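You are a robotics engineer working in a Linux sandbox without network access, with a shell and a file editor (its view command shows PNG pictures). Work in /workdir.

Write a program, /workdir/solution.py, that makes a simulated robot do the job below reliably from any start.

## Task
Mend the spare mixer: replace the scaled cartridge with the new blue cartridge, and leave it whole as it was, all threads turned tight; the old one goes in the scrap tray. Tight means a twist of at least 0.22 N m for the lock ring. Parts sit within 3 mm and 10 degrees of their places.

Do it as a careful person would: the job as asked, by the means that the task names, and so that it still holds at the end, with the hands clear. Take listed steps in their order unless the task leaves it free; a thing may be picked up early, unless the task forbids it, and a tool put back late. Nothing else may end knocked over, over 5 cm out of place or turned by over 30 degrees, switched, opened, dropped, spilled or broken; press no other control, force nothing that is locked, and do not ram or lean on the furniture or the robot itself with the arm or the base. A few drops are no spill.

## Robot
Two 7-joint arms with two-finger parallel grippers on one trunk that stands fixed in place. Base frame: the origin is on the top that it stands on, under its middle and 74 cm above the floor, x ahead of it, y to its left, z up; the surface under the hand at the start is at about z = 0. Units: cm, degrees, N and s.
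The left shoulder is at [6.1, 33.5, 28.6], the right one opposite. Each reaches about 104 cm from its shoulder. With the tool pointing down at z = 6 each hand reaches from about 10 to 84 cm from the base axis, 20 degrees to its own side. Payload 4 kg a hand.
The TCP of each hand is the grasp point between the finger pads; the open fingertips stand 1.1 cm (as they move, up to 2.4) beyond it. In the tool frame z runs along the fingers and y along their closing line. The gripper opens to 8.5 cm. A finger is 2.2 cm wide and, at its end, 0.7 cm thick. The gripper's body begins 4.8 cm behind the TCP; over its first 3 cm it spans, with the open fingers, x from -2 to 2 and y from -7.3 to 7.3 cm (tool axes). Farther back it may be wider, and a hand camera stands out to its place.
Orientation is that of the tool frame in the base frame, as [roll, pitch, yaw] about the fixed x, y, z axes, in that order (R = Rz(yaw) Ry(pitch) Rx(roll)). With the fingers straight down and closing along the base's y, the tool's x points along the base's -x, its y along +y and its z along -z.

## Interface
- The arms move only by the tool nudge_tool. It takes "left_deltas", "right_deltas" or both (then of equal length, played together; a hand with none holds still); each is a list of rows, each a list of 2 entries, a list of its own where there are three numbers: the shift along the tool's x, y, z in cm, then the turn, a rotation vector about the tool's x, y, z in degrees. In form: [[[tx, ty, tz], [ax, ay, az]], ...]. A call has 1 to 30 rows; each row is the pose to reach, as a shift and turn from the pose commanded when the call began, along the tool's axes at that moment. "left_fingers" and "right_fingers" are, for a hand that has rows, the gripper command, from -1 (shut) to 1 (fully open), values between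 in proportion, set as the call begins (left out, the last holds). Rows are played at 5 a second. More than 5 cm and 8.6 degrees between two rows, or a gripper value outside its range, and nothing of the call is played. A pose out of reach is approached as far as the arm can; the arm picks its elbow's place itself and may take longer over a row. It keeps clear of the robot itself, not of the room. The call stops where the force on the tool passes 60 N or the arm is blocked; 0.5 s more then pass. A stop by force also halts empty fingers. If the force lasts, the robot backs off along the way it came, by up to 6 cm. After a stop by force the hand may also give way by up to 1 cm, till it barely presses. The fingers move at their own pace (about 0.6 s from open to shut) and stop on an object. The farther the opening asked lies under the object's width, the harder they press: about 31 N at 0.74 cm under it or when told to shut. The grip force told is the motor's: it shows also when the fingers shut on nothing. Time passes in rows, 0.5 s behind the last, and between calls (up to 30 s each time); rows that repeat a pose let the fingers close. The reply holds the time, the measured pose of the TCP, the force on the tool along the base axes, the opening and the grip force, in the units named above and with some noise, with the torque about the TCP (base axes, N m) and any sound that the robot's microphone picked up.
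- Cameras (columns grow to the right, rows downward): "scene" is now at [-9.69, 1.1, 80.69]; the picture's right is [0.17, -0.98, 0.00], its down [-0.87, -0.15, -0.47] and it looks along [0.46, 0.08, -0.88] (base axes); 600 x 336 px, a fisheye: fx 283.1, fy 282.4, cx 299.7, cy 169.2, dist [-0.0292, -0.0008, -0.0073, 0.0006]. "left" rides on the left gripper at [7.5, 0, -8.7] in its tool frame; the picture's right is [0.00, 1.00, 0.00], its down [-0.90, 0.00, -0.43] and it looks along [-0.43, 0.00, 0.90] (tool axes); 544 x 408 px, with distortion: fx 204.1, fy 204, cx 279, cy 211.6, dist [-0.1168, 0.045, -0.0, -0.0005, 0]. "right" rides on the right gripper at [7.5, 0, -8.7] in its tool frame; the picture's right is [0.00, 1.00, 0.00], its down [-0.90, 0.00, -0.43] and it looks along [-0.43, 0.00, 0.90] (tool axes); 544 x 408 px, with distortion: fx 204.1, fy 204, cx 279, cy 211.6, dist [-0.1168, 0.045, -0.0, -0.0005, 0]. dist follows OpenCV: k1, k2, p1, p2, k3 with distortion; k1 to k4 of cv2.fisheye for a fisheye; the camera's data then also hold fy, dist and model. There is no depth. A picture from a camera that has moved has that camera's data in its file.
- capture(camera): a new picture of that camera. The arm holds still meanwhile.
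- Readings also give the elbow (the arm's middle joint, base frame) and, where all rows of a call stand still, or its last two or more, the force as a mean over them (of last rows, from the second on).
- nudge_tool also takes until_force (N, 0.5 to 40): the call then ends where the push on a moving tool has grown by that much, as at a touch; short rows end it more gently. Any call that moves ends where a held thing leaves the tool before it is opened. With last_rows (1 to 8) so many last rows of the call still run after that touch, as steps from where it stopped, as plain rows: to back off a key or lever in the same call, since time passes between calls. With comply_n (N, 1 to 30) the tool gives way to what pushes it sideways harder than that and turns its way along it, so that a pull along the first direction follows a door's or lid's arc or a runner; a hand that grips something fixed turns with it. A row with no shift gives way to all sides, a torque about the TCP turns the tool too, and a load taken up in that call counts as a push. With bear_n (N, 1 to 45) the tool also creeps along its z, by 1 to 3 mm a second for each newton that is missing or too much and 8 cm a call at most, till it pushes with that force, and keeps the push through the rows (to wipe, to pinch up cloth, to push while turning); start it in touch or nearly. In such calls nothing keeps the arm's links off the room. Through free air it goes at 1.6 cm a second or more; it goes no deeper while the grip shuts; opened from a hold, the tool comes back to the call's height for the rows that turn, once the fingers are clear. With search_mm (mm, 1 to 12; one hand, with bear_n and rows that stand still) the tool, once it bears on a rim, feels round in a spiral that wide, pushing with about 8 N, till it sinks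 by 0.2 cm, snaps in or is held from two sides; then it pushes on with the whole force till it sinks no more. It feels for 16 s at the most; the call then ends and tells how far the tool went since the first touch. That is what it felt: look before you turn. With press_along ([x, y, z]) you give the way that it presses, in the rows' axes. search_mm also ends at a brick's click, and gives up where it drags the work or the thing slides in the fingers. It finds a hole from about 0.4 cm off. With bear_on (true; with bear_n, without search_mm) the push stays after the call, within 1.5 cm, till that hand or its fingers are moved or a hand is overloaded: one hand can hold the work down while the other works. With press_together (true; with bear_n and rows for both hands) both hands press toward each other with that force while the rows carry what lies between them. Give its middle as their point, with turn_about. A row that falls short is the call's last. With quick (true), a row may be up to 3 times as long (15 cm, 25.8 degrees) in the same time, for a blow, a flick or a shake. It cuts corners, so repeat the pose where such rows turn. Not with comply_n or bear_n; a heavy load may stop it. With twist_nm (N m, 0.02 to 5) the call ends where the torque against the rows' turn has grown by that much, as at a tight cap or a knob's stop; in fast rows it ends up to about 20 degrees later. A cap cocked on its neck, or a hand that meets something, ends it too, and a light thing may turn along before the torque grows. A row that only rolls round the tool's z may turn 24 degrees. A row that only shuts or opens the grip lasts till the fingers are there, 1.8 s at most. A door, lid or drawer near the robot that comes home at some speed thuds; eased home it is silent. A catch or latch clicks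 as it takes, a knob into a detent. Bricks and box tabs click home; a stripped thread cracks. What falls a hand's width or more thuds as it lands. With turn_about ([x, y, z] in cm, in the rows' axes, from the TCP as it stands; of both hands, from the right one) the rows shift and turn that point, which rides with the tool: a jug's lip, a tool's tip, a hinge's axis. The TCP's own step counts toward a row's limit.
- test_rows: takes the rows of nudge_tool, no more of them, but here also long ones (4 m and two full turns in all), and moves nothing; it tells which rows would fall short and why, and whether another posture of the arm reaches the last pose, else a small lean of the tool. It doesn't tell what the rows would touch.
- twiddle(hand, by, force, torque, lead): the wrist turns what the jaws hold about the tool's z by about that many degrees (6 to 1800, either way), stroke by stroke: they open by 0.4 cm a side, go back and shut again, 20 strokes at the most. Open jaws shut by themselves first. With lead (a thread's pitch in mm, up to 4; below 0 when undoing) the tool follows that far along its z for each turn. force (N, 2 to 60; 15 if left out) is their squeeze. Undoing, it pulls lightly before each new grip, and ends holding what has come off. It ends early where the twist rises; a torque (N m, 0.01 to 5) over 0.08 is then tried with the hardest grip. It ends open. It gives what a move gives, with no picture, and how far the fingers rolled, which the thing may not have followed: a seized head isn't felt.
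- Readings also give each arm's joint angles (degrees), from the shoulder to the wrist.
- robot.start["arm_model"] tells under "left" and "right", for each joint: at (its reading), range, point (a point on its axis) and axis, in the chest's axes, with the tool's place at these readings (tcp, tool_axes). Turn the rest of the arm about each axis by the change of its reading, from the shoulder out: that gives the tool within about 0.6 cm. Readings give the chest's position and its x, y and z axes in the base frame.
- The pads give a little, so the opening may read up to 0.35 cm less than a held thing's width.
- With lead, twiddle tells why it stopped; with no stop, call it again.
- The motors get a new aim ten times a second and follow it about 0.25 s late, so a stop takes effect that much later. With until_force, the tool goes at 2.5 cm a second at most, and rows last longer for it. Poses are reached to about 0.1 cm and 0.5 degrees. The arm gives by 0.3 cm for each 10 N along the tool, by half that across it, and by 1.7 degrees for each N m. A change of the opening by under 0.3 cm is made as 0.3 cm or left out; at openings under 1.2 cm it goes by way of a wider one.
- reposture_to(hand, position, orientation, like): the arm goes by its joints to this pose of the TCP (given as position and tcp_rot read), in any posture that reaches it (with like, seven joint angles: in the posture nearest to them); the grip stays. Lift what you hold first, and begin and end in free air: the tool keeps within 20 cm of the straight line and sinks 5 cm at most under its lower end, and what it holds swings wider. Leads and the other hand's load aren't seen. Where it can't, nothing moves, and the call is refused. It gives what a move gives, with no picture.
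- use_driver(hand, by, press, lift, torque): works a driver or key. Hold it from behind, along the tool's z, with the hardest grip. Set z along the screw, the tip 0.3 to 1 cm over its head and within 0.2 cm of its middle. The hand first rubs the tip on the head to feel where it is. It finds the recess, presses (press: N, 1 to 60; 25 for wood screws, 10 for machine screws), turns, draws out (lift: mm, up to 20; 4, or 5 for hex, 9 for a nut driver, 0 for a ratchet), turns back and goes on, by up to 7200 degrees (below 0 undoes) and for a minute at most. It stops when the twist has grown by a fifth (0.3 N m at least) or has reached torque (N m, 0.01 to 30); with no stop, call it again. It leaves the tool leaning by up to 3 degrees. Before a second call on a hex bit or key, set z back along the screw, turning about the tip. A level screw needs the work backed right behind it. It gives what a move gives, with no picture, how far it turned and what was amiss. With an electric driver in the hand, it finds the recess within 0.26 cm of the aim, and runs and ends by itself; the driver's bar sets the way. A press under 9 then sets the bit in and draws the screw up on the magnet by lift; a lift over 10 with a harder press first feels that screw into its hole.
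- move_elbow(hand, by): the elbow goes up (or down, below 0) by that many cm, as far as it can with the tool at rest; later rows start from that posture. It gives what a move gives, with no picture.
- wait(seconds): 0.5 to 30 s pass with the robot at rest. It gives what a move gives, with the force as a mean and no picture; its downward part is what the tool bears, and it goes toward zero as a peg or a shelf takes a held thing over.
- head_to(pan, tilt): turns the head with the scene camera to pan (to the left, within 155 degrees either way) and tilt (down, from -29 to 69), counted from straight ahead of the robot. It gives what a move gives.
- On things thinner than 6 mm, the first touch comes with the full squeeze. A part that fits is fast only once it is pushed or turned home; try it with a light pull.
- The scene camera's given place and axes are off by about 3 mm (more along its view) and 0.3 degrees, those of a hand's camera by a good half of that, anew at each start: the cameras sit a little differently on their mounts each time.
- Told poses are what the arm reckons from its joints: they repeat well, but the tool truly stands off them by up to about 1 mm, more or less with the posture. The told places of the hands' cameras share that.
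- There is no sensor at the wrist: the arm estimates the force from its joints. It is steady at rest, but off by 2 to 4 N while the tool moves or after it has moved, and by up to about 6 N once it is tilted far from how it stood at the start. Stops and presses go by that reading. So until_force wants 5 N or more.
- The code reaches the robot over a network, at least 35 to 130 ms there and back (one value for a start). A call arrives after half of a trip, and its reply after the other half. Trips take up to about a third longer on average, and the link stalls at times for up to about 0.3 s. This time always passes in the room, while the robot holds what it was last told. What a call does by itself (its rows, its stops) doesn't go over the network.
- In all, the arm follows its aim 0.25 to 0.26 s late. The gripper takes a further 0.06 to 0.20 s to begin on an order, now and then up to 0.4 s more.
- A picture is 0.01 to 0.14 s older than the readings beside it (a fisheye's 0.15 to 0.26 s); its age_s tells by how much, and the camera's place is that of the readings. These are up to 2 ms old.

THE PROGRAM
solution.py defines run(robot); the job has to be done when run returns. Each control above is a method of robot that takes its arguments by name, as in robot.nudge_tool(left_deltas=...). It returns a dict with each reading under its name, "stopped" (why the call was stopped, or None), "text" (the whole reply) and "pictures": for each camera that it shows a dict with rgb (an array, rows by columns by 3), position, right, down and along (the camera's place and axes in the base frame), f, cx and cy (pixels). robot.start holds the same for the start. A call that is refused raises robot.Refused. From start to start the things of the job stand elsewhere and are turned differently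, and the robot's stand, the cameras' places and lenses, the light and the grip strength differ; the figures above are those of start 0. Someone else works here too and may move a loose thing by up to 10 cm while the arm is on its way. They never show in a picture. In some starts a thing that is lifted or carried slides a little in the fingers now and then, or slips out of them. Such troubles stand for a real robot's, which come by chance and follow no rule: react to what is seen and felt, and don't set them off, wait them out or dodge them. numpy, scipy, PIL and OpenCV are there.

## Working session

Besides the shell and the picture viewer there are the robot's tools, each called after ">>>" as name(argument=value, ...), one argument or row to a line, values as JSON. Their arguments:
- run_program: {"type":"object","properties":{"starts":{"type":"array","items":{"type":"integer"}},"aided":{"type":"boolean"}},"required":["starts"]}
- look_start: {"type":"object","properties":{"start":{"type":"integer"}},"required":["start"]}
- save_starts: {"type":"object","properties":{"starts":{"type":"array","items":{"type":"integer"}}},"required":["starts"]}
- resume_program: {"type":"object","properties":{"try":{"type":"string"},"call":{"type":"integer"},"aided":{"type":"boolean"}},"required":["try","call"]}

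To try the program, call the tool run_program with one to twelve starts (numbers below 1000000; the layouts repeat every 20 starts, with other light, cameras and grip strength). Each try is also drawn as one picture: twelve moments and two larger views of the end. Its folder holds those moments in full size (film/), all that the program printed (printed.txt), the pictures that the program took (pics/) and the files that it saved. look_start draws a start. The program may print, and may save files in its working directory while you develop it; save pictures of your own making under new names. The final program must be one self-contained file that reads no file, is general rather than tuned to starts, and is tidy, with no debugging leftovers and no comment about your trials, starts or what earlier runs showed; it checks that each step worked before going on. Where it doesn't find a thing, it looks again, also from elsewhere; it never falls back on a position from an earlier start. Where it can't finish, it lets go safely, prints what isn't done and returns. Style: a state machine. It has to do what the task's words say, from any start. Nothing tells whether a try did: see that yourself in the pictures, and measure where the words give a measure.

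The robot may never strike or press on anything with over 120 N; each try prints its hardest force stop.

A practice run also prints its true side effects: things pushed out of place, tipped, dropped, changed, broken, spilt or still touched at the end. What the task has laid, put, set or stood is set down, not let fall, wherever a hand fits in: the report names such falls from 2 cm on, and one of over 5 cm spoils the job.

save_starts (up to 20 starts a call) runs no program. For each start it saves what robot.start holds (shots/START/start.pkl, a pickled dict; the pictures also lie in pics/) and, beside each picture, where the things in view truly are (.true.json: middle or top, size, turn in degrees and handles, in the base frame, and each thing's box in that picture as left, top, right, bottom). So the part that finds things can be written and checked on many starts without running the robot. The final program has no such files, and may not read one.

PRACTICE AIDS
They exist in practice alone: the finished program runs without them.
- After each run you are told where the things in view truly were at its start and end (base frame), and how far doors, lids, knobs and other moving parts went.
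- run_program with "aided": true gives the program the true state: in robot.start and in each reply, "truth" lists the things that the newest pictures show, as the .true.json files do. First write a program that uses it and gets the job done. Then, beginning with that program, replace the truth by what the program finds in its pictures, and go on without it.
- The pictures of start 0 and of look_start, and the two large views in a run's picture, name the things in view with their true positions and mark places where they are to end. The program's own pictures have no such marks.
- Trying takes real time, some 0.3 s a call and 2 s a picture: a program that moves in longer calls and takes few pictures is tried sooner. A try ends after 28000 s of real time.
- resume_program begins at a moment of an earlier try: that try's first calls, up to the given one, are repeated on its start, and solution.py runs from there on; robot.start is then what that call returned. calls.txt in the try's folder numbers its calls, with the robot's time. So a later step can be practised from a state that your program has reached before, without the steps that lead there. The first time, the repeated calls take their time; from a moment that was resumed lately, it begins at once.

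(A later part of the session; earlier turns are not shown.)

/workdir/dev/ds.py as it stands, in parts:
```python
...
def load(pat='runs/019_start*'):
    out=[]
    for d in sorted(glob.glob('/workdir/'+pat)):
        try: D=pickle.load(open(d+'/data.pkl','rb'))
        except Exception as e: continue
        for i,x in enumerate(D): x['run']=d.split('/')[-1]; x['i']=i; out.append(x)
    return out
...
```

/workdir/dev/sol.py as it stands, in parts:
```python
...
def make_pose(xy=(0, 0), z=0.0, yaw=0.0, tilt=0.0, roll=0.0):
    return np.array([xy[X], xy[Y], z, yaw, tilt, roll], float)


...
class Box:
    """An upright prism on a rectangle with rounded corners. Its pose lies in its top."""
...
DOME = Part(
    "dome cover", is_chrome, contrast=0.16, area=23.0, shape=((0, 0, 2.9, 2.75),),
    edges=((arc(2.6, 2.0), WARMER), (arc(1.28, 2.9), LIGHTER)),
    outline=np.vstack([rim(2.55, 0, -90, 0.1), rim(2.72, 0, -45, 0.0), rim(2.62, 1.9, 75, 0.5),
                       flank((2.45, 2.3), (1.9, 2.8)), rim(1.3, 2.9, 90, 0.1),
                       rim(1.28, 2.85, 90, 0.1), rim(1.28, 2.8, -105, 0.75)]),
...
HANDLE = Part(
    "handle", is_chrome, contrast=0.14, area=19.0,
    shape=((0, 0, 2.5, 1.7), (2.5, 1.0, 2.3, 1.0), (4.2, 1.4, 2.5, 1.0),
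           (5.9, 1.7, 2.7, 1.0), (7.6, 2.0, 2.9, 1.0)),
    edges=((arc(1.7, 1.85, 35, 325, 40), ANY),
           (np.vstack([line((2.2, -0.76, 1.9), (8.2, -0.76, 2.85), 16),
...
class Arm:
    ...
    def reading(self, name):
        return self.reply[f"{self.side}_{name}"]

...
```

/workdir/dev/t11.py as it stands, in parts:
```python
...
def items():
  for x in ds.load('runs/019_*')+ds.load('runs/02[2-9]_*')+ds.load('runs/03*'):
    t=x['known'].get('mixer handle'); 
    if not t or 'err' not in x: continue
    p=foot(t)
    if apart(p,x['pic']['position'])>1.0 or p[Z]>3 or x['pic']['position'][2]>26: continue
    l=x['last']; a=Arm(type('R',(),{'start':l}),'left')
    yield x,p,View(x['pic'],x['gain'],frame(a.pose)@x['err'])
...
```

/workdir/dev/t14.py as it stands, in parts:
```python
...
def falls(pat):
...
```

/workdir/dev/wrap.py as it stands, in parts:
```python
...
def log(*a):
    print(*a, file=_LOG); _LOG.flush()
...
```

```bash
cd /workdir; sed -n 1160,1490p dev/sol.py; echo ------; cat dev/wrap.py dev/prep_inject.py dev/prep_res.py dev/sr.py dev/ed.py
```

```text
                return pose
            guesses = [pose] if quality > 0.55 else self.sightings(view, part)
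            if not guesses:
                break
            guess = min(guesses, key=lambda other: apart(other, guess))
        del self.places[part]
        return None

    def locate(self, part):
        """Find a loose part: first where it was, then all over the board."""
        if part in self.places and (pose := self.measure(part, self.places[part])) is not None:
            return pose
        for spot in self.vantages():
            for guess in self.sightings(self.look_down(spot, 40, yaw=0), part)[:2]:
                if (pose := self.measure(part, guess)) is not None:
                    return pose
        raise Trouble(f"the {part.name} is not to be seen")

    def search(self, part):
        """Find a part that may lie anyhow, beginning where it was last known to be."""
        last, tried = self.places.pop(part, self.board.pose), []
        for spot in [last, *self.vantages()]:
            with suppress(Trouble):
                guesses = self.sightings(self.look_down(spot, 40, yaw=0), part)
                for guess in sorted(guesses, key=lambda guess: apart(guess, last)):
                    if any(apart(guess, other) < 2 for other in tried):
                        continue
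                    tried.append(guess)
                    near = shifted(guess, 2.5 * (part is HANDLE), 0)
                    if len(views := self.look_round(near)) > 1:
                        pose, clarity = read_fallen(views, part, near, self.standing(), self.ground)
                        if clarity > 0.11:
                            self.places[part] = pose
                            return pose
        raise Trouble(f"the {part.name} is not to be seen")

    def still_there(self, part, pose):
        seen, quality = self.look().fit(part.edges[:2], pose)
        return quality > 0.25 and apart(seen, pose) < 0.6

    # ------------------------------------------------------------ going

    def route(self, goal, opening):
        """Up, over and down to a pose, no higher than is needed to pass what stands between."""
        start, balls = self.arm.pose, self.balls(opening)
        boxes = self.obstacles() + self.floors()
        track = self.track(start, goal) if self.held else [start, goal]
        for height in [*np.arange(max(start[Z], goal[Z]), CEILING), CEILING]:
            corners = [at_height(pose, height) for pose in track]
            poses = np.vstack(np.linspace(corners[:-1], corners[1:], 30))
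            if clearance(poses, balls, boxes) > (2.2 if self.held else 1.0):
                break
        goals = corners + [goal]
        return [pose for pose, last in zip(goals, [start] + corners) if np.abs(pose - last).max() > 0.01]

    def track(self, start, goal):
        """The corners of a short way that carries a part as little as may be over the mixer."""
        def cost(corners):
            points = np.linspace(corners[:-1], corners[1:], 30)[..., :2]
            over = sum(box.outside(points) < 3 for box in self.standing()[:2])
            return (1 + 3 * over.mean(0)) @ [apart(*leg) for leg in zip(corners, corners[1:])]

        sides = [np.r_[shifted(self.mixer, ahead, left)[:2], (start + goal)[2:] / 2]
                 for ahead, left in product((4, 12), (-9, 9))]
        return min([[start, goal], *([start, side, goal] for side in sides)], key=cost)

    def ease_arm(self):
        if self.arm.is_cramped():
            over = make_pose(self.board.pose, SAFE_HEIGHT, self.arm.pose[YAW])
            self.arm.follow(self.route(over, self.arm.opening) or [over])
            with suppress(self.robot.Refused):
                self.arm.straighten()

    def can_reach(self, goal, *further):
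        """Whether the hand can get to a pose, on to further ones and up again, and has not failed to."""
        if any((np.abs(goal - aim) < [2, 2, 2, 25, 10, 10]).all() for aim in self.failed_aims):
            return False
        self.aim = goal
        way_back = at_height(goal, max(goal[Z], PASSING_HEIGHT))
        return self.arm.can_follow([*self.route(goal, self.arm.opening), *further, goal, way_back])

    def check_hold(self):
        if self.held and abs(self.arm.opening - self.held.width) > 0.45:
            self.aim = None
            raise Trouble(f"the {self.held.part.name} has slipped")

    def move(self, goals, **options):
        stopped = self.arm.follow(goals, **options)
        self.check_hold()
        if stopped or np.linalg.norm((self.arm.pose - goals[-1])[:3]) > 1.2:
            raise Trouble(stopped or "the hand falls short")

    def travel(self, goal, opening=None):
        if opening is not None and self.arm.pose[Z] < 11:
            self.move([at_height(self.arm.pose, 11)])
        goals = self.route(goal, max(opening or 0, self.arm.opening))
        self.move(goals or [goal], opening=opening, step=2.5 if self.held else 4.0)

    def settle(self, goal):
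        for _ in range(3):
            if apart(self.arm.pose, goal) > 0.04 or abs(self.arm.pose[Z] - goal[Z]) > 0.1:
                self.move([goal])

    def touch(self, lowest):
        """Go straight down until something bears the hand twice alike. Gives the height of that."""
        goal, last = at_height(self.arm.pose, lowest), np.inf
        for _ in range(4):
            stopped = self.arm.follow([goal], step=0.25, until_force=6)
            self.check_hold()
            height = self.arm.pose[Z]
            if last - height < 0.2:
                return last
            if not stopped:
                break
            last = height
        raise Trouble("nothing is felt under the hand")

    # ------------------------------------------------------------ handling

    def reach_round(self, hand, width):
        """Bring the open fingers down on both sides of a part on the mixer."""
        self.travel(raised(hand, 4.5), opening=width + 2)
        self.lower_to(hand)

    def lower_to(self, hand):
        for _ in range(2):
            self.arm.follow([hand], step=0.5, until_force=8)
            if np.linalg.norm((self.arm.pose - hand)[:3]) < 0.3:
                return self.settle(hand)
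        raise Trouble("something is under the fingers")

    def pinch(self, width, slack=0.35):
        self.arm.stay(opening=0)
        if abs(self.arm.opening - width) > slack:
            raise Trouble(f"the fingers hold {self.arm.opening:.1f} cm, not {width:.1f}")

    def grab(self, part, pose, hand, width, slack=0.35):
        """Shut the fingers, which centre the part between them."""
        miss = frame(hand).T @ (self.arm.pose - hand)[:3] * [1, 0, 1]
        self.pinch(width, slack)
        self.held = Hold(part, pose, np.r_[place(hand, miss), hand[3:]], self.arm.opening)
        self.places.pop(part, None)

    def release(self):
        self.held = None
        self.arm.stay(opening=self.arm.opening + 2)
        self.move([backed(self.arm.pose, 4.5)])

    def let_go(self):
        """Set down what is still held, or note where it was lost, and raise the open hand."""
        self.arm.stay(5)
        if self.held and self.arm.opening > 0.4:
            self.held.width = self.arm.opening
            return self.set_down()
        if self.held:
            self.astray, self.held = self.held.part, None
            self.places[self.astray] = make_pose(self.arm.pose, BOARD_TOP)
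        self.arm.stay(opening=self.arm.opening + 1.5)
        self.arm.follow([backed(self.arm.pose, 4)], step=1.5)
        self.move([at_height(self.arm.pose, max(self.arm.pose[Z], PASSING_HEIGHT))])

    def stands_ready(self, part, pose):
        """Whether a part stands square where the hand can get at it."""
        exact = self.measure(part, pose) if frame(pose)[Z, Z] > 0.88 else None
        axis = X if part is HANDLE else Z
        return (exact is not None and frame(exact)[:, axis] @ frame(pose)[:, axis] > 0.992
                and any(self.can_reach(hand) for hand, _ in self.grasps(part, exact)))

    def grasps(self, part, pose):
        """Poses of the hand on a loose part, with the part's, the best first."""
        choices = []
        for turn in part.grip_turns or range(0, 360, 30):
            yaw = wrap(turn + (pose[YAW] if part.grip_turns else 90), YAW_LOW)
            own = pose if part.grip_turns else make_pose(pose, pose[Z], yaw)
            for lean in (0, 15, -15, 30, -30):
                tilt = pose[TILT] * np.cos(np.radians(turn)) + lean
                hand = hand_on(place(pose, (0, 0, part.grip - PADS)), yaw, tilt, self.ground(pose))
                room = clearance([hand], hand_balls(part.width + 2), self.obstacles(but=part))
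                if room > 0.1:
                    cost = abs(lean) + 0.03 * abs(yaw - MID_YAW) - 8 * min(room, 2)
                    choices.append((cost, hand, own))
        return [choice[1:] for choice in sorted(choices, key=lambda choice: choice[0])]

    def pick_up(self, part):
        for _ in range(4):
            for hand, pose in self.grasps(part, self.locate(part)):
                if self.can_reach(hand):
                    break
            else:
                raise Trouble(f"the hand cannot get at the {part.name}")
            self.travel(raised(hand, 5), opening=part.width + 2)
            if self.still_there(part, pose):
                self.lower_to(hand)
                if self.still_there(part, pose):
                    return self.grab(part, pose, hand, part.width)
        raise Trouble(f"the {part.name} does not keep its place")

    def pinches(self, part, pose):
        """Poses of the hand on a part that lies anyhow, with their costs and the widths between the pads."""
        boxes = self.obstacles(but=part)
        for point, lines, width in part.pinches:
            balls, centre = hand_balls(width + 1.5), place(pose, point)
            level = [way for way in lines @ frame(pose).T if abs(way[Z]) < 0.25]
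            for way, side, tilt in product(level, (-90, 90), (*range(-60, 61, 15), -68, 68)):
                ground = self.ground(centre + np.outer((-1, 0, 1), way) * (width / 2 + 1)).max() + 0.1
                hand = hand_on(centre, wrap(bearing(way) + side, YAW_LOW), tilt, ground)
                approach = [hand, backed(hand, 2.5), *(raised(backed(hand, 5), by) for by in (0, 3, 6, 9))]
                room, hold = clearance(approach, balls, boxes), Hold(part, pose, hand, width)
                if (room > 0 and ground < centre[Z] and hold.fits(width + 1.5)
                        and clearance(approach[:2], balls, self.floors()) > 0):
                    cost = hold.landings()[0][0] + 0.08 * abs(tilt) + 4 * np.hypot(*point[:2])
                    yield cost - 5 * min(room, 1.5), hand, width

    def take_as_it_lies(self, part, pose):
        """Grip a fallen part so that the hand can turn it as near upright as may be, if it can."""
        for _, hand, width in sorted(self.pinches(part, pose), key=lambda choice: choice[0]):
            if self.can_reach(backed(hand, 5), hand):
                self.travel(backed(hand, 5), opening=width + 1.5)
                self.lower_to(hand)
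                self.grab(part, pose, hand, width, slack=0.8)
                self.move([backed(hand, 5)], step=1.0)
                return True
        return False

    def drag(self, part, pose):
        """Draw a part that the fingers cannot get round into the open, with their tips on its top."""
        skin, boxes = place(pose, part.skin), self.obstacles(but=part)
        top, balls = skin[:, Z].max(), np.c_[part.skin, np.zeros(len(skin))]
        crown = skin[skin[:, Z] > top - 0.6].mean(0)
        pulls = [make_pose(way) for far in (2.5, 5) for way in arc(far, 0, -15, 345, 12)
                 if (self.ground(skin + way[:3], inset=0.3) < skin[:, Z] + 0.5).all()]
        pulls.sort(key=lambda pull: 0.2 * apart(pose + pull, self.board.pose)
                   - min(clearance([pose + pull / 2, pose + pull], balls, boxes), 3))
        yaws = sorted(range(YAW_LOW + 15, YAW_LOW + 360, 30), key=lambda yaw: abs(yaw - MID_YAW))
        for pull, tilt, yaw in product(pulls[:3], (0, 12, -12, 25, -25), yaws):
            hand = make_pose(crown, top, yaw, tilt)
            hand[:3] = place(hand, (-0.8 * np.sign(tilt), 0, TIPS))
            way = [raised(hand, 3), hand, hand + pull]
            if clearance(way, hand_balls(0), boxes) > 0.2 and self.can_reach(*way):
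                self.travel(way[0], opening=0)
                self.touch(hand[Z] - 4)
                self.arm.stay(5, bear_n=10)
                self.arm.follow([self.arm.pose + pull], step=0.25, bear_n=10)
                self.places[part] = pose + pull
                return self.move([raised(self.arm.pose, 5)], step=1.0)
        raise Trouble(f"the hand cannot get at the {part.name}")

    def landing_spots(self, landing):
        """Poses of the hand that leave the held part in the open, or in the tray if it is scrap."""
        length, width = np.subtract(self.board.half, 4.0)
        spots = place(self.board.pose, np.mgrid[-length:length:1.5, -width:width:1.0, 0:1].reshape(3, -1).T)
        handy, spout = shifted(self.mixer, -2, 9), shifted(self.mixer, 20, 0)
        spots = sorted(spots[self.ground(spots) == BOARD_TOP],
                       key=lambda spot: apart(spot, handy) - 0.6 * apart(spot, spout))
        in_tray = [at_height(self.tray.pose, TRAY_FLOOR)]
        yaws = [wrap(self.mixer[YAW] + turn, YAW_LOW) for turn in range(0, 360, 30)]
        yaws.sort(key=lambda yaw: 4 * abs(wrap(2 * (yaw - self.mixer[YAW]))) + abs(yaw - self.arm.pose[YAW]))
        for choice, yaw in product([in_tray, spots] if self.held.part is OLD else [spots], yaws):
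            hand = landing + make_pose(yaw=yaw)
            hand[:2] -= place(hand, self.held.balls[:, :3]).mean(0)[:2]
            hands = (hand + make_pose(spot, spot[Z]) for spot in choice)
            yield from islice((hand for hand in hands if self.has_room(hand, choice is in_tray)), 0, 12, 6)

    def has_room(self, hand, for_good):
        """Whether the held part can be let go at this pose and, if need be, taken up again."""
        part, settled = self.held.part, self.held.settled(hand, BOARD_TOP)
        points = np.vstack([place(hand, self.held.balls[:, :3]), place(settled, part.skin)])
        if self.board.outside(points).max() > -1.5:
            return False
        boxes = self.obstacles()
        if not for_good and any(box.outside(points).min() < 2 for box in boxes):
            return False
        room = clearance([hand, backed(hand, 4.5)], self.balls(self.held.width + 2), boxes)
        return room > 0.2 if for_good else room > 1.5 and bool(self.grasps(part, settled))

    def set_down(self):
        for _, landing in self.held.landings()[:5]:
            for hand in self.landing_spots(landing):
                if self.can_reach(hand):
                    self.travel(raised(hand, 2.5))
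                    self.touch(hand[Z] - 4.0)
                    level = self.ground(place(hand, self.held.offset))
                    self.places[self.held.part] = self.held.settled(hand, level)
                    return self.release()
        raise Trouble(f"there is no room for the {self.held.part.name}")

    def turn_ring(self, hand, end, rate):
        """Roll the wrist toward the yaw `end`, with a new grip at the pose `hand` if it is there.

        Gives how far it went, and whether the ring's twist stopped it.
        """
        if abs(end - self.arm.pose[YAW]) < 20:
            self.arm.stay(opening=RING.width + 1.5)
            self.arm.roll(hand[YAW] - self.arm.pose[YAW], 22)
            self.settle(hand)
            self.pinch(RING.width)
        before = self.arm.pose[YAW]
        stopped = self.arm.roll(end - before, rate, PITCH, twist_nm=TIGHT)
        if stopped and "torque" not in stopped:
            raise Trouble(stopped)
        return abs(self.arm.pose[YAW] - before), bool(stopped)

    def pull_ring(self):
        """Whether a light pull lifts the gripped ring."""
        hand = self.arm.pose
        if self.arm.follow([raised(hand, 1.5)], step=0.25, until_force=6):
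            self.arm.follow([hand], step=0.5)
        else:
            self.held = Hold(RING, raised(hand, -RING.grip), hand, RING.width)
        return self.held is not None

    def feel(self, part, press=0):
        """Rest the fingertips on a part on the mixer. Gives how far it stands above its seat."""
        opening, height = part.probe
        hand = at_height(self.mixer, height)
        self.travel(raised(hand, 3.5), opening=opening)
        self.arm.stay(2)
        felt = self.touch(height - 0.8)
        if press and felt < height + 0.6:
            self.arm.stay(10, bear_n=press)
            felt = self.arm.pose[Z]
        above = raised(hand, 4)
        if self.arm.follow([above]):
            self.move([above])
        return felt - height


def run(robot):
    Job(robot).run()
------


# ======================= dev wrapper =======================
import pickle, sys, traceback, builtins, time as _time
_LOG = open('log.txt', 'w')
def log(*a):
    print(*a, file=_LOG); _LOG.flush()
_print = builtins.print
np.set_printoptions(precision=2, suppress=True, linewidth=200)
NAMES = ['blue cartridge', 'lock ring', 'dome cover', 'mixer handle', 'scaled cartridge', 'spare mixer', 'scrap tray']
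def _axis(t):
    a = np.radians(t['yaw']); k = {'spare mixer': 4.87, 'mixer handle': 3.38, 'blue cartridge': -0.15, 'scaled cartridge': -0.15}.get(t['name'], 0)
    return np.array(t['centre'][:2]) + k * np.array([np.cos(a), np.sin(a)])
class Proxy:
    def __init__(s, r):
        s.r = r; s.start = r.start; s.Refused = r.Refused; s.T = {}; s.data = []; s.falls = []; s.last = r.start; s.job = None; s.n = 0; s.rel = None; s.note(r.start)
    def note(s, rep):
        held = s.job.held.part.name.replace('handle', 'mixer handle') if s.job and s.job.held else None
        if not held: s.rel = None
        for t in rep.get('truth') or []:
            n = t['name']
            if n not in NAMES: continue
            o = s.T.get(n)
            if n == held:
                R = Rotation.from_euler('xyz', s.last['left_tcp_rot'], degrees=True).as_matrix()
                rel = R.T @ (np.array(t['centre']) - s.last['left_position'])
                if s.rel is None: s.rel = (rel, t['tilt'])
                elif np.linalg.norm(rel - s.rel[0]) > 0.25 or abs(t['tilt'] - s.rel[1]) > 2:
                    log('   !! INHAND', s.last['time'], n, rel - s.rel[0], 'tilt', t['tilt'], t['centre'], 'op', s.last['left_opening']); s.rel = (rel, t['tilt'])
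            elif o and (np.linalg.norm(np.array(o['centre']) - t['centre']) > 0.25 or (n != 'lock ring' and abs(wrap(o['yaw'] - t['yaw'])) > 2)):
                log('   !! MOVED', s.last['time'], n, o['centre'], o['yaw'], '->', t['centre'], t['yaw'], t['tilt'])
            s.T[n] = t
    def __getattr__(s, name):
        f = getattr(s.r, name)
        def g(**kw):
            s.n += 1
            if s.n > globals().get('LIMIT', 900): raise RuntimeError('call limit')
            rep = f(**kw)
            if 'left_position' in rep:
                s.last = rep
                if rep['stopped'] and 'as much as was asked' not in rep['stopped']: log('   !! STOP', s.n, rep['time'], rep['left_position'], rep['stopped'])
                if rep.get('heard'): log('   heard', rep['time'], rep['heard'])
            s.note(rep)
            if name == 'capture':
                s.data.append(dict(call=s.n, state=s.state, pic=rep['pictures'][kw['camera']], last={k: v for k, v in s.last.items() if k not in ('pictures', 'truth')}, known=dict(s.T), gain=s.job.gain, err=s.job.camera_error.copy()))
            if name == 'test_rows' and 'every row is in reach' not in rep: log('   unreachable', rep['text'][:150].replace('\n', ' | '))
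            return rep
        return g
def _trace(cls, name, fmt=None, state=False):
    f = getattr(cls, name)
    def g(self, *a, **k):
        if state: P.state = name; log(name.upper(), 'call', P.n, 't', P.last['time'], self.top.name if self.top else None)
        r = f(self, *a, **k)
        if fmt: log('  ', name, *fmt(self, a, r))
        return r
    g.__name__ = name; setattr(cls, name, g)
def _err(name, pose):
    t = P.T.get(name.replace('handle', 'mixer handle'))
    if t is None or pose is None: return ''
    return 'err', pose[:2] - (_foot(t['name'])[:2] if t['name'] in CEN else _axis(t)), round(wrap(pose[3] - t['yaw'] - 180), 1), 'tilt', t['tilt']
for _n in STATES if 'STATES' in globals() else 'find_work survey inspect take_off unscrew put_away scrap retrieve put_on tighten press_home recover leave'.split(): _trace(Job, _n, state=True)
_trace(Job, 'look_into_mixer', lambda s, a, r: (r, s.top and s.top.name, *_err('spare mixer', r)))
_trace(Job, 'measure', lambda s, a, r: (a[0].name, r, *_err(a[0].name, r)))
CEN = {'mixer handle': (3.39, 0, 1.45), 'blue cartridge': (-0.15, 0, 3.4), 'scaled cartridge': (-0.15, 0, 3.4), 'dome cover': (0, 0, 1.45), 'lock ring': (0, 0, 0.85)}
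def _foot(n):
    t = P.T[n]; p = make_pose(t['centre'], t['centre'][2], t['yaw'] + 180, t['tilt']); p[:3] = place(p, -np.array(CEN[n])); return p
def _hold(s):
    if not s.held or not P.T: return ()
    n = s.held.part.name.replace('handle', 'mixer handle')
    if n not in P.T: return ()
    f = _foot(n); h = s.arm.pose; e = (f - np.r_[place(h, s.held.offset), angles_of(frame(h) @ s.held.axes)])[:5]; e[3] = wrap(e[3])
    return 'true-believed', e, 'off axis', f[:2] - _axis(P.T['spare mixer']) if apart(f, s.mixer) < 2 else ''
_trace(Job, 'touch', lambda s, a, r: (r, 'lowest', round(a[0], 2), *_hold(s)))
_trace(Job, 'feel', lambda s, a, r: (a[0].name, round(r, 2)))
_trace(Job, 'grab', lambda s, a, r: (a[0].name, s.arm.pose, s.held.offset, s.arm.opening))
_trace(Job, 'search', lambda s, a, r: (a[0].name, r, 'TRUE', [P.T.get(a[0].name.replace('handle', 'mixer handle'), {}).get(k) for k in ('centre', 'yaw', 'tilt')]))
_trace(Job, 'stands_ready', lambda s, a, r: (r,))
_trace(Job, 'still_there', lambda s, a, r: (r,))
_st = Arm.straighten
def _s(s):
    j = s.reading('joint angles'); t = s.reply['time']
    try: _st(s)
    finally: log('   straighten', j, '->', s.reading('joint angles'), round(s.reply['time'] - t, 1), [l for l in s.reply['text'].split('\n') if not l.startswith(('left_', 'right_', 'chest', 'head', 'time'))])
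Arm.straighten = _s
_trace(Job, 'release', lambda s, a, r: (s.arm.pose,))
_trace(Arm, 'roll', lambda s, a, r: (round(a[0]), 'yaw', round(s.pose[3], 1), 'z', s.pose[2], 'T', s.reading('ft_torque')[2], 'F', s.reading('wrist_force'), bool(r), P.T.get('lock ring', {}).get('yaw')))
_fit = View.fit
def _f(self, edges, pose, **k):
    r = _fit(self, edges, pose, **k); _LOG.write(' q%.2f/%.2f' % (r[1], apart(r[0], pose))); return r
View.fit = _f
_rf = read_fallen
def read_fallen(views, part, near, hidden, ground):
    t = _time.process_time(); r = _rf(views, part, near, hidden, ground); log('   fallen', part.name, r[0], round(float(r[1]), 3), round(_time.process_time() - t, 1))
    j = P.job; P.falls.append(dict(idx=len(P.data) - len(views), n=len(views), part=part.name, near=near, hidden=[vars(b) for b in hidden], mixer=j.mixer.copy(), board=vars(j.board), tray=vars(j.tray), surr=[vars(b) for b in j.surroundings], top=j.top and j.top.name, places={k.name: v for k, v in j.places.items()})); return r
def run(robot):
    global P
    P = Proxy(robot); P.state = ''
    def pr(*a, **k):
        if k.get('file') is None: log('  ##', *a)
        _print(*a, **k)
    builtins.print = pr
    P.job = Job(P)
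    try:
        if 'prepare' in globals(): prepare(P.job)
        P.job.run()
    except Exception:
        log(traceback.format_exc()); _print(traceback.format_exc()[-600:])
    finally:
        builtins.print = _print
        log('END', P.n, P.last['time'], [(n, t['centre'], t['yaw'], t['tilt']) for n, t in P.T.items()])
        pickle.dump(P.data, open('data.pkl', 'wb')); pickle.dump(P.falls, open('falls.pkl', 'wb'))
_trace(Job, 'drag', lambda s, a, r: (a[0].name, s.arm.pose, 'believed', s.places[a[0]], 'TRUE', [P.T.get(a[0].name.replace('handle', 'mixer handle'), {}).get(k) for k in ('centre', 'yaw', 'tilt')]))
_lt = Job.lower_to
def _l(s, hand):
    try: return _lt(s, hand)
    except Trouble: log('  ## lower_to', hand, 'at', s.arm.pose, s.arm.reading('wrist_force')); raise
Job.lower_to = _l

LIMIT = 1300
def prepare(job):
    rng = np.random.default_rng(int(abs(P.start['left_position'][0]) * 100) + globals().get('SEED', 0))
    plan = {(part, 'put_away') for part in (HANDLE, DOME, RING, OLD)} | {(part, 'put_on') for part in STACK[1:] if rng.random() < 0.3}
    follow = job.arm.follow
    def dropping(goals, step=4.0, **o):
        if job.held and step == 2.5 and (job.held.part, P.state) in plan:
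            plan.remove((job.held.part, P.state))
            poses = job.arm.way(goals, 1.2, 8.0)
            gone = np.cumsum(np.linalg.norm(np.diff([job.arm.pose] + poses, axis=0)[:, :3], axis=1))
            d = rng.uniform(4, 19) if P.state == 'put_away' else rng.uniform(15, 30)
            k = min(int(np.searchsorted(gone, d)), len(poses) - 2)
            for a in range(0, k + 1, 25):
                if job.arm.play(job.arm.rows(poses[a:min(a + 25, k + 1)])): return job.arm.reply['stopped']
            log('   INJECT', job.held.part.name, poses[k][:3] - job.mixer[:3])
            job.arm.play(job.arm.rows([poses[k]] + [at_height(p, poses[k][Z]) for p in poses[k + 1:k + 3]]), opening=job.held.width + 1.0)
            job.arm.stay(opening=0)
            return 'the held thing left the tool'
        return follow(goals, step, **o)
    job.arm.follow = dropping

LIMIT = 500
def prepare(job):
    job.astray = ASTRAY
    if REBUILD:
        job.rebuilding = True; job.done = {OLD, *STACK[1:STACK.index(ASTRAY)]} if ASTRAY is not OLD else set()
    job.arm.follow([at_height(job.arm.pose, 31)])
    _leave = job.leave
    _ret = job.retrieve
    def retrieve():
        r = _ret()
        return r if job.astray or ASTRAY is OLD else job.leave
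    job.retrieve = retrieve
import sys,glob,re
# summary of recoveries: one line per drop, details only for long ones
for d in sorted(glob.glob('/workdir/runs/%s*'%sys.argv[1]),key=lambda s:int(re.findall(r'start(\d+)',s)[0])):
    L=open(d+'/log.txt').read().split('\n')
    print('==',d.split('/')[-1],([l for l in L if l.startswith('END')]+[''])[0][:16])
    st='';groups=[[]]
    for l in L:
        l=re.sub(r' q\d\.\d\d/\d+\.\d\d','',l).strip(); l=re.sub(r' +',' ',l)
        if re.match(r'[A-Z_]+ call',l): st=l.split()[0][:4]+'@'+l.split()[2]; continue
        show=l.startswith(('##','search','INJECT','drag')) or 'Error' in l or ('!! STOP' in l and 'torque grew' not in l and not st.startswith('PRES'))
        if st.startswith('RETR') and l.startswith(('grab','release')): show=True
        if st.startswith('RETR') and l.startswith('fallen') and float(l.split()[-2])<0.13: show=True
        if 'slipped' in l or 'is mended' in l: show=False
        if show:
            l=re.sub(r'(\d+\.\d)\d',r'\1',l) if not l.startswith('fallen') else l
            l=re.sub(r'stopped in row \d+ \(left hand\): |; the commanded.*','',l)
            if l.startswith('INJECT') or 'left the tool' in l and not st.startswith('RETR'): groups.append([])
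            groups[-1].append(st+' '+l[:125])
    n=int(sys.argv[2]) if len(sys.argv)>2 else 12
    for g in groups:
        if not g: continue
        ns=sum(' search' in l for l in g)
        if not any('##' in l or 'Error' in l or 'drag' in l or 'fallen' in l for l in g) and ns<=3 and len(sys.argv)<4:
            print('   ',g[0][:48],'->',[int(re.findall(r'(\d+)\]$',l)[0]) for l in g if ' search' in l])
        else:
            for l in g[:n]: print('  ',l)
            if len(g)>n: print('   ...',len(g),g[-1])
class Ed:
    def __init__(s,f): s.f=f; s.s=open(f).read()
    def rep(s,a,b):
        assert s.s.count(a)==1,(s.s.count(a),a)
        s.s=s.s.replace(a,b)
    def fn(s,name,new,indent=4):
        """replace a def (up to the next def/class/section at the same or lower indent)"""
        import re
        m=list(re.finditer(r'^%sdef %s\('%(' '*indent,name),s.s,re.M)); assert len(m)==1,(name,len(m))
        a=m[0].start(); e=re.compile(r'\n\n+(?= {0,%d}[^ \n])'%indent).search(s.s,a)
        end=e.start()+1 if e else len(s.s)
        if not new: end=e.end()
        s.s=s.s[:a]+new+s.s[end:]
    def save(s): open(s.f,'w').write(s.s); compile(s.s,s.f,'exec')
```

```bash
cd /workdir; cp dev/sol.py dev/sol_v4.py; ls runs | tail -12; sed -e 's/ q[0-9.]*\/[0-9.]*//g' runs/040_start10*/log.txt | cut -c1-230 | sed -n 1,70p
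```

```text
036_start2
037_start2
038_start2
039_start5
040_start1
040_start10
040_start12
040_start13
040_start14
040_start15
040_start7
040_start9
FIND_WORK call 0 t 0.0 handle
SURVEY call 4 t 4.9 handle
   look_into_mixer [29.85  3.43  0.   89.8   0.    0.  ] handle err [-0.25 -0.1 ] -0.2 tilt 0
   look_into_mixer [30.37  3.51  0.   90.35  0.    0.  ] handle err [ 0.27 -0.02] 0.3 tilt 0
INSPECT call 16 t 17.3 handle
   look_into_mixer [30.11  3.5   0.   90.65  0.    0.  ] handle err [ 0.01 -0.03] 0.7 tilt 0
TAKE_OFF call 19 t 20.6 handle
   grab handle [30.1   3.5  19.72 90.8  -0.2   0.4 ] [-0.   -0.   -2.67] 3.4
PUT_AWAY call 25 t 29.4 handle
   heard 30.6 pop
   !! STOP 28 32.0 [30.04, 3.51, 24.39] stopped in row 4 (left hand): the held thing left the tool; the commanded pose is now the measured one
   !! INHAND 32.0 mixer handle [-3.12  6.35 17.58] tilt 75 [23.5, 9.9, 5.6] op 0.0
  ## put_away: the handle has slipped
RECOVER call 28 t 32.0 dome cover
   !! INHAND 33.5 mixer handle [1.49 3.46 3.52] tilt 176 [20.0, 8.4, 2.1] op 0.0
INSPECT call 32 t 37.4 dome cover
   look_into_mixer [30.09  3.48  0.   89.85  0.    0.  ] dome cover err [-0.01 -0.05] -0.2 tilt 0
RETRIEVE call 35 t 39.2 dome cover
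   unreachable left hand would fall short: row 6, 7, 8, 9, 10 (row 6: joint 4 at its end (1 is at the shoulder); short by 6.2 cm and 0.0 degrees; another posture of 
   unreachable left hand would fall short: row 6, 7, 8, 9 (row 6: joint 4 at its end (1 is at the shoulder); short by 2.2 cm and 0.0 degrees; another posture of the 
   unreachable left hand would fall short: row 3, 4, 5, 6, 7, 8, 9, 10 (row 3: joint 4 at its end (1 is at the shoulder); short by 1.6 cm and 5.0 degrees; another po
   unreachable left hand would fall short: row 6, 7, 8, 9 (row 6: joint 4 at its end (1 is at the shoulder); short by 2.9 cm and 0.0 degrees; another posture of the 
   fallen handle [  18.77   11.72    3.31  288.99   -5.02 -176.69] 0.33 4.1
   search handle [  18.77   11.72    3.31  288.99   -5.02 -176.69] TRUE [[20.0, 8.4, 2.1], 110.0, 176]
   stands_ready False
   unreachable left hand would fall short: row 1, 2, 3, 4, 5, 6, 7, 8, 9, 10 (row 1: joint 4 at its end (1 is at the shoulder); short by 11.7 cm and 55.0 degrees; no
   unreachable left hand would fall short: row 1, 2, 3, 4, 5, 6, 7, 8, 9, 10 (row 1: joint 4 at its end (1 is at the shoulder); short by 10.8 cm and 48.0 degrees; no
   unreachable left hand would fall short: row 1, 2, 3, 4, 5, 6, 7, 8, 9, 10, 11 (row 1: joint 4 at its end (1 is at the shoulder); short by 4.1 cm and 20.0 degrees;
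   unreachable left hand would fall short: row 1, 2, 3, 4, 5, 6, 7, 8, 9, 10 (row 1: joint 4 at its end (1 is at the shoulder); short by 11.3 cm and 56.0 degrees; no
   unreachable left hand would fall short: row 1, 2, 3, 4, 5, 6, 7, 8, 9, 10 (row 1: joint 4 at its end (1 is at the shoulder); short by 10.0 cm and 51.0 degrees; no
   grab handle [ 18.6   10.61   3.43  79.4  -45.3   -0.2 ] [ 0.77  0.1  -0.75] 3.37
   !! INHAND 90.0 mixer handle [-0.    0.01  0.04] tilt 51 [20.7, -17.3, 10.3] op 3.37
   touch 4.75 lowest 1.42 true-believed [-0.4  -1.84  4.88 -1.94 92.32] off axis 
   !! MOVED 96.2 mixer handle [20.7, -17.4, 7.0] -133.0 -> [20.6, -16.4, 5.0] -134.0 36
   !! MOVED 97.3 mixer handle [20.6, -16.4, 5.0] -134.0 -> [19.9, -14.1, 3.5] -102.0 13
   release [ 18.92 -12.83   5.48  91.    80.1    0.9 ]
INSPECT call 79 t 97.3 dome cover
   unreachable left hand would fall short: row 1, 2, 3, 4, 5, 6, 7, 8, 9 (row 1: joint 4 at its end (1 is at the shoulder); short by 12.9 cm and 0.0 degrees; another
   unreachable left hand would fall short: row 1, 2, 3, 4 (row 1: joint 4 at its end (1 is at the shoulder); short by 12.9 cm and 0.0 degrees; another posture of the
   unreachable left hand would fall short: row 1, 2, 3, 4, 5, 6, 7, 8, 9 (row 1: joint 4 at its end (1 is at the shoulder); short by 12.9 cm and 0.0 degrees; another
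   unreachable left hand would fall short: row 1, 2, 3 (row 1: joint 4 at its end (1 is at the shoulder); short by 12.9 cm and 0.0 degrees; another posture of the ar
   unreachable left hand would fall short: row 1, 2, 3, 4, 5, 6, 7, 8, 9 (row 1: joint 4 at its end (1 is at the shoulder); short by 12.9 cm and 0.0 degrees; another
   unreachable left hand would fall short: row 1, 2, 3, 4, 5, 6, 7, 8, 9 (row 1: joint 4 at its end (1 is at the shoulder); short by 15.8 cm and 0.0 degrees; another
   unreachable left hand would fall short: row 1, 2, 3 (row 1: joint 4 at its end (1 is at the shoulder); short by 12.9 cm and 0.0 degrees; another posture of the ar
   unreachable left hand would fall short: row 1, 2, 3, 4, 5, 6, 7, 8, 9 (row 1: joint 4 at its end (1 is at the shoulder); short by 12.9 cm and 0.0 degrees; another
   unreachable left hand would fall short: row 1, 2, 3, 4, 5, 6, 7, 8, 9 (row 1: joint 4 at its end (1 is at the shoulder); short by 15.8 cm and 0.0 degrees; another
   unreachable left hand would fall short: row 1, 2, 3, 4, 5, 6, 7, 8, 9 (row 1: joint 4 at its end (1 is at the shoulder); short by 15.8 cm and 0.0 degrees; another
   unreachable left hand would fall short: row 1, 2, 3 (row 1: joint 4 at its end (1 is at the shoulder); short by 12.9 cm and 0.0 degrees; another posture of the ar
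   unreachable left hand would fall short: row 1, 2, 3, 4, 5, 6, 7, 8, 9 (row 1: joint 4 at its end (1 is at the shoulder); short by 12.9 cm and 0.0 degrees; another
   unreachable left hand would fall short: row 1, 2, 3 (row 1: joint 4 at its end (1 is at the shoulder); short by 15.8 cm and 0.0 degrees; another posture of the ar
   unreachable left hand would fall short: row 1, 2, 3, 4, 5, 6, 7, 8, 9 (row 1: joint 4 at its end (1 is at the shoulder); short by 15.8 cm and 0.0 degrees; another
   unreachable left hand would fall short: row 1, 2, 3, 4, 5 (row 1: joint 4 at its end (1 is at the shoulder); short by 12.9 cm and 0.0 degrees; another posture of 
   unreachable left hand would fall short: row 1, 2, 3, 4, 5, 6, 7, 8, 9, 10 (row 1: joint 4 at its end (1 is at the shoulder); short by 12.9 cm and 0.0 degrees; ano
   unreachable left hand would fall short: row 1, 2, 3, 4, 5, 6, 7, 8, 9 (row 1: joint 4 at its end (1 is at the shoulder); short by 18.8 cm and 0.0 degrees; another
   unreachable left hand would fall short: row 1, 2, 3 (row 1: joint 4 at its end (1 is at the shoulder); short by 15.8 cm and 0.0 degrees; another posture of the ar
   unreachable left hand would fall short: row 1, 2, 3, 4, 5, 6, 7, 8, 9 (row 1: joint 4 at its end (1 is at the shoulder); short by 15.8 cm and 0.0 degrees; another
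   unreachable left hand would fall short: row 1, 2, 3, 4, 5, 6, 7, 8, 9, 10 (row 1: joint 4 at its end (1 is at the shoulder); short by 12.9 cm and 0.0 degrees; ano
   unreachable left hand would fall short: row 1, 2, 3, 4 (row 1: joint 4 at its end (1 is at the shoulder); short by 18.8 cm and 0.0 degrees; another posture of the
   unreachable left hand would fall short: row 1, 2, 3, 4, 5, 6, 7, 8, 9 (row 1: joint 4 at its end (1 is at the shoulder); short by 18.8 cm and 0.0 degrees; another
   unreachable left hand would fall short: row 1, 2, 3 (row 1: joint 4 at its end (1 is at the shoulder); short by 15.8 cm and 0.0 degrees; another posture of the ar
   unreachable left hand would fall short: row 1, 2, 3, 4, 5, 6, 7, 8, 9 (row 1: joint 4 at its end (1 is at the shoulder); short by 15.8 cm and 0.0 degrees; another
   unreachable left hand would fall short: row 1, 2, 3 (row 1: joint 4 at its end (1 is at the shoulder); short by 18.8 cm and 0.0 degrees; another posture of the ar
   unreachable left hand would fall short: row 1, 2, 3, 4, 5, 6, 7, 8, 9 (row 1: joint 4 at its end (1 is at the shoulder); short by 18.8 cm and 0.0 degrees; another
   unreachable left hand would fall short: row 1, 2, 3, 4, 5 (row 1: joint 4 at its end (1 is at the shoulder); short by 15.8 cm and 0.0 degrees; another posture of 
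   unreachable left hand would fall short: row 1, 2, 3, 4, 5, 6, 7, 8, 9, 10 (row 1: joint 4 at its end (1 is at the shoulder); short by 15.8 cm and 0.0 degrees; ano
   unreachable left hand would fall short: row 1, 2, 3 (row 1: joint 4 at its end (1 is at the shoulder); short by 18.8 cm and 0.0 degrees; another posture of the ar
   unreachable left hand would fall short: row 1, 2, 3, 4, 5, 6, 7, 8, 9 (row 1: joint 4 at its end (1 is at the shoulder); short by 18.8 cm and 0.0 degrees; another
   unreachable left hand would fall short: row 1, 2, 3, 4, 5, 6, 7, 8, 9 (row 1: joint 4 at its end (1 is at the shoulder); short by 22.9 cm and 0.0 degrees; another
   unreachable left hand would fall short: row 1, 2, 3, 4, 5, 6, 7, 8, 9, 10 (row 1: joint 4 at its end (1 is at the shoulder); short by 15.8 cm and 0.0 degrees; ano
   unreachable left hand would fall short: row 1, 2, 3 (row 1: joint 4 at its end (1 is at the shoulder); short by 18.8 cm and 0.0 degrees; another posture of the ar
```

```bash
cd /workdir; cat > dev/lg.sh <<'E'
#!/bin/bash
# lg.sh rundir from to : compact log
sed -e 's/ q[0-9.]*\/[0-9.]*//g' -e 's/left hand would fall short: row [0-9, ]*//' -e 's/stopped in row [0-9]* (left hand): //' -e 's/; the commanded pose is now the measured one//' -e 's/ (1 is at the shoulder)//' -e 's/  */ /g' /workdir/runs/$1*/log.txt | awk '{k=substr($0,1,12); if (k==p && k ~ /unreach/) {n++; next}; if (n) print "    (+" n ")"; n=0; p=k; print}' | cut -c1-${4:-170} | sed -n ${2:-1},${3:-80}p
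E
chmod +x dev/lg.sh; dev/lg.sh 040_start13 8 60; python3 - <<'E'
import pickle,numpy as np
s=pickle.load(open('/workdir/shots/0/start.pkl','rb'))
m=s['arm_model']['left']
print({k:(v if k!='joints' else None) for k,v in m.items()} if isinstance(m,dict) else m)
if isinstance(m,dict) and 'joints' in m:
    for j in m['joints']: print(j)
E
```

```text
TAKE_OFF call 22 t 32.8 handle
 grab handle [35.07 -1.38 19.71 92.1 -0.1 -0. ] [-0.03 0. -2.61] 3.38
PUT_AWAY call 25 t 38.6 handle
 heard 39.8 pop
 INJECT handle [-6.98 -5.93 24.27]
 heard 44.0 thud
 !! INHAND 44.0 mixer handle [-3.18 5.45 21.3 ] tilt 166 [20.9, -2.5, 1.9] op 4.41
 ## put_away: the handle has slipped
RECOVER call 30 t 45.6 dome cover
INSPECT call 34 t 51.0 dome cover
 look_into_mixer [35.04 -1.38 0. 89.78 0. 0. ] dome cover err [-0.06 0.09] -0.2 tilt 0
RETRIEVE call 37 t 53.4 dome cover
 fallen handle [ 17.68 -4.02 2.64 27.25 -13.86 179.56] 0.242 4.0
 search handle [ 17.68 -4.02 2.64 27.25 -13.86 179.56] TRUE [[20.9, -2.5, 1.9], -152.0, 166]
 stands_ready False
 !! MOVED 102.3 mixer handle [20.9, -2.5, 1.9] -152.0 -> [20.7, -2.3, 1.9] -146.0 167
 grab handle [ 18.54 -3.14 3.38 236.5 -44.7 0.4 ] [ 0.38 -0.14 -1.35] 3.23
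 unreachable (row 4: the arm would meet the other arm; short by 1.0 cm and 21.0 degrees; no clear posture 
 !! INHAND 110.7 mixer handle [-0.04 -0.01 0.06] tilt 53 [24.7, 4.6, 8.4] op 3.23
 touch 3.38 lowest -0.33 true-believed [ 0.72 1.99 4.87 -4.48 94.81] off axis 
 !! MOVED 116.9 mixer handle [24.7, 4.6, 5.6] 95.0 -> [23.9, 3.1, 4.6] 86.0 29
 !! MOVED 118.0 mixer handle [23.9, 3.1, 4.6] 86.0 -> [22.0, 1.6, 1.9] 73.0 19
 release [ 21.15 1.14 4.85 239.9 70. -0.1 ]
INSPECT call 73 t 118.0 dome cover
 unreachable (row 1: the arm would meet the other arm; short by 17.0 cm and 0.0 degrees; another posture of the arm reaches
    (+47)
 ## inspect: no place to look from is in reach
RECOVER call 121 t 118.0 dome cover
 ## recover: the hand falls short
RECOVER call 125 t 125.6 dome cover
 ## recover: the hand falls short
RECOVER call 129 t 130.2 dome cover
 ## recover: the hand falls short
RECOVER call 133 t 134.5 dome cover
 ## recover: the hand falls short
RECOVER call 137 t 138.8 dome cover
 ## recover: the hand falls short
RECOVER call 141 t 143.1 dome cover
 ## recover: the hand falls short
LEAVE call 145 t 147.2 dome cover
 ## leave: the hand falls short
 ## Not done: scaled cartridge, blue cartridge, lock ring, dome cover, handle not in place.
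END 149 151.6 [('blue cartridge', [30.0, 28.3, 4.4], 145.0, 0), ('dome cover', [35.1, -1.5, 15.3], -90.0, 0), ('mixer handle', [22.0, 1.6, 1.9], 73.0, 19), ('spare mixer'
{'at': [14.71, 4.48, -19.65, 84.82, 1.54, 91.01, 145.68], 'range': [[-175.0, 175.0], [-126.0, 126.0], [-175.0, 175.0], [2.0, 145.0], [-175.0, 175.0], [-117.0, 117.0], [-175.0, 175.0]], 'point': [[6.0, 33.0, -12.83], [6.14, 33.52, 0.0], [7.89, 33.72, 20.98], [9.12, 32.78, 41.97], [25.98, 20.51, 42.34], [34.72, 14.53, 42.51], [34.7, 14.53, 25.77]], 'axis': [[0.0, 0.0, -1.0], [0.254, 0.9672, 0.0], [0.0755, -0.0198, 0.9969], [0.5635, 0.8257, -0.0263], [0.8261, -0.5632, 0.0168], [0.5633, 0.8263, 0.0006], [-0.0002, 0.0009, -1.0]], 'slides': [False, False, False, False, False, False, False], 'tcp': [34.7, 14.54, 11.56], 'tool_axes': [[-1.0, -0.0006, 0.0002], [-0.0006, 1.0, 0.0009], [-0.0002, 0.0009, -1.0]]}
```

```bash
cd /workdir; dev/lg.sh 040_start10 28 50 220; for s in 14 15 7; do echo == $s; dev/lg.sh 040_start$s/ 1 2000 200 | grep -B4 -A3 -E "falls short|Refused|steps farther|blocked" | head -60; done
```

```text
 touch 4.75 lowest 1.42 true-believed [-0.4 -1.84 4.88 -1.94 92.32] off axis 
 !! MOVED 96.2 mixer handle [20.7, -17.4, 7.0] -133.0 -> [20.6, -16.4, 5.0] -134.0 36
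 !! MOVED 97.3 mixer handle [20.6, -16.4, 5.0] -134.0 -> [19.9, -14.1, 3.5] -102.0 13
 release [ 18.92 -12.83 5.48 91. 80.1 0.9 ]
INSPECT call 79 t 97.3 dome cover
 unreachable (row 1: joint 4 at its end; short by 12.9 cm and 0.0 degrees; another
    (+47)
 ## inspect: no place to look from is in reach
RECOVER call 127 t 97.3 dome cover
 !! MOVED 103.1 mixer handle [19.8, -14.1, 3.5] -102.0 -> [20.3, -13.4, 1.9] -99.0 19
 ## recover: the hand falls short
RECOVER call 131 t 106.3 dome cover
 ## recover: the hand falls short
RECOVER call 135 t 111.1 dome cover
 !! STOP 138 115.8 [19.15, -8.26, 7.06] the arm was blocked (upper arm on something outside)
 !! STOP 139 117.5 [19.29, -8.24, 7.11] the arm was blocked (upper arm on something outside)
 ## recover: the arm was blocked (upper arm on something outside)
RECOVER call 139 t 117.5 dome cover
 !! STOP 142 121.2 [19.37, -7.85, 6.86] the arm was blocked (upper arm on something outside)
 !! STOP 143 122.1 [19.54, -7.74, 6.83] the arm was blocked (upper arm on something outside)
 ## recover: the arm was blocked (upper arm on something outside)
RECOVER call 143 t 122.1 dome cover
 !! STOP 146 125.7 [19.65, -7.68, 6.73] the arm was blocked (upper arm on something outside)
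== 14
== 15
== 7sed: can't read /workdir/runs/040_start14/*/log.txt: No such file or directory
sed: can't read /workdir/runs/040_start15/*/log.txt: No such file or directory
sed: can't read /workdir/runs/040_start7/*/log.txt: No such file or directory
```

```bash
cd /workdir; sed -i 's#/workdir/runs/$1\*/log.txt#/workdir/runs/$1/log.txt#' dev/lg.sh; for s in 14 15 7; do echo == $s; dev/lg.sh 040_start$s 1 2000 200 | grep -B4 -A2 -E "falls short|Refused|steps farther|blocked" | head -44; done
```

```text
== 14
 grab handle [ 20.94 -14.92 4.15 280.6 14.6 -0.1 ] [-0.03 -1.25 -1.4 ] 2.25
 unreachable (row 1: the arm would meet the robot's body; short by 3.9 cm and 44.0 degrees; another posture 
    (+5)
 !! INHAND 168.8 mixer handle [ 0.06 0.01 -0.02] tilt 56 [19.6, 7.2, 15.1] op 2.25
 ## retrieve: row 15 steps farther than a row can; nothing moved
RECOVER call 123 t 168.8 dome cover
 unreachable (row 1: joint 4 at its end; short by 0.4 cm and 5.0 degrees; anot
--
 !! INHAND 553.4 scaled cartridge [-9.61 -0.49 3.88] tilt 0 [20.2, -4.7, 4.4] op 0.0
 ## retrieve: the scaled cartridge has slipped
RECOVER call 392 t 553.4 None
INSPECT call 396 t 559.2 None
 ## inspect: the hand falls short
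RECOVER call 398 t 560.9 None
INSPECT call 402 t 565.4 None
== 15
 release [ 19.98 -1.89 4.99 209.3 67.4 -0.3 ]
INSPECT call 73 t 118.3 dome cover
 unreachable (row 3: the arm would meet the robot's body; short by 8.2 cm and 47.0 degrees; another posture of 
    (+1)
 ## inspect: the hand falls short
RECOVER call 78 t 122.0 dome cover
INSPECT call 82 t 126.6 dome cover
 ## inspect: the hand falls short
RECOVER call 84 t 127.5 dome cover
INSPECT call 88 t 132.1 dome cover
--
 !! MOVED 223.2 mixer handle [28.3, 28.9, 3.1] 171.0 -> [28.0, 28.8, 2.6] 173.0 32
 !! MOVED 224.4 mixer handle [28.0, 28.8, 2.6] 173.0 -> [27.4, 28.3, 2.4] 180.0 93
 release [ 23.45 24.28 7.19 -30.6 20.2 59.7 ]
INSPECT call 142 t 224.4 dome cover
 ## inspect: row 6 steps farther than a row can; nothing moved
RECOVER call 145 t 225.5 dome cover
INSPECT call 149 t 231.5 dome cover
== 7
 ## retrieve: the scaled cartridge has slipped
RECOVER call 328 t 534.5 None
 !! INHAND 536.2 scaled cartridge [0.05 0.48 0.08] tilt 1 [24.2, 8.2, 4.4] op 0.91
 !! INHAND 545.4 scaled cartridge [-0.22 -0.05 -0.76] tilt 0 [39.8, -24.9, 4.8] op 0.88
 ## recover: the hand falls short
RECOVER call 332 t 545.4 None
 !! INHAND 553.1 scaled cartridge [ 0.21 -0. -0.52] tilt 0 [40.1, -24.7, 4.8] op 0.91
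 ## recover: the hand falls short
RECOVER call 335 t 553.1 None
 !! STOP 338 557.5 [39.9, -25.03, 8.66] the arm was blocked
 ## recover: the arm was blocked
RECOVER call 338 t 557.5 None
 ## recover: the hand falls short
RECOVER call 341 t 562.1 None
 ## recover: the hand falls short
RECOVER call 344 t 569.8 None
 touch 8.65 lowest 0.94 true-believed [ -0.07 -0.08 -3.71 -103.5 0.12] off axis 
```

```bash
cd /workdir; ls runs/040_start14; sed -n 388,402p runs/040_start14/calls.txt | cut -c1-420; echo; sed -n 72,90p runs/040_start15/calls.txt | cut -c1-420
```

```text
calls.txt
data.pkl
falls.pkl
film
film.png
log.txt
pics
printed.txt
solution.py
388 539.4 s nudge_tool
389 541.2 s nudge_tool
390 546.0 s test_rows
391 553.4 s nudge_tool
392 555.0 s nudge_tool
393 556.4 s nudge_tool
394 557.8 s nudge_tool
395 559.2 s nudge_tool
396 559.3 s test_rows
397 560.9 s nudge_tool
398 562.5 s nudge_tool
399 563.6 s nudge_tool
400 564.5 s nudge_tool
401 565.4 s nudge_tool
402 568.2 s nudge_tool

72 117.1 s nudge_tool
73 118.3 s nudge_tool
74 118.4 s test_rows
75 118.5 s test_rows
76 118.6 s test_rows
77 119.8 s nudge_tool
78 122.0 s nudge_tool
79 123.6 s nudge_tool
80 124.8 s nudge_tool
81 125.6 s nudge_tool
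82 126.6 s nudge_tool
83 126.7 s test_rows
84 127.5 s nudge_tool
85 129.1 s nudge_tool
86 130.3 s nudge_tool
87 131.1 s nudge_tool
88 132.1 s nudge_tool
89 135.2 s nudge_tool
90 136.1 s move_elbow
```

```bash
cd /workdir/dev; cat > prep_x.py <<'E'

LIMIT = 60
def prepare(job):
    play = job.arm.play
    def p(rows, *a, **k):
        before = job.arm.pose
        r = play(rows, *a, **k)
        log('play', len(rows), before, '->', job.arm.pose, job.arm.reading('joint angles'), [l for l in job.arm.reply['text'].split('\n') if not l.startswith(('left_', 'right_', 'chest', 'head', 'time'))])
        return r
    job.arm.play = p
    import pickle
    d = pickle.load(open('/workdir/runs/040_start15/falls.pkl', 'rb'))[0] if False else None
    job.board = Box(make_pose((BOARD[0], BOARD[1]), 1.0, 90), (28, 13.5))
    job.tray = Box(make_pose(TRAY, 3.5, 0), (5.5, 4.5), depth=2.5)
    job.mixer = make_pose(MIX, 0, 90); job.top = DOME
    job.find_work = job.inspect
    job.retrieve = job.leave
    job.astray = HANDLE
E
python3 - <<'E'
import pickle
d=pickle.load(open('/workdir/runs/040_start15/falls.pkl','rb'))[0]
print(d['mixer'],d['board'],d['tray'])
E
```

```text
[35.08953992  8.51717482  0.         89.6836455   0.          0.        ] {'pose': array([33.86460105, 10.85894853,  1.        , 90.        ,  0.        ,
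        0.        ]), 'half': (27.875, 13.375), 'rounding': 0.0, 'depth': 50.0} {'pose': array([39.83755793, -9.47138079,  3.5       , 90.        ,  0.        ,
        0.        ]), 'half': (5.5, 4.5), 'rounding': 0.0, 'depth': 2.5}
```

```bash
cd /workdir/dev; (cat sol.py wrap.py prep_x.py; echo "BOARD, TRAY, MIX = (33.86,10.86),(39.84,-9.47),(35.09,8.52)") > ../solution.py
```

```text
(no output)
```

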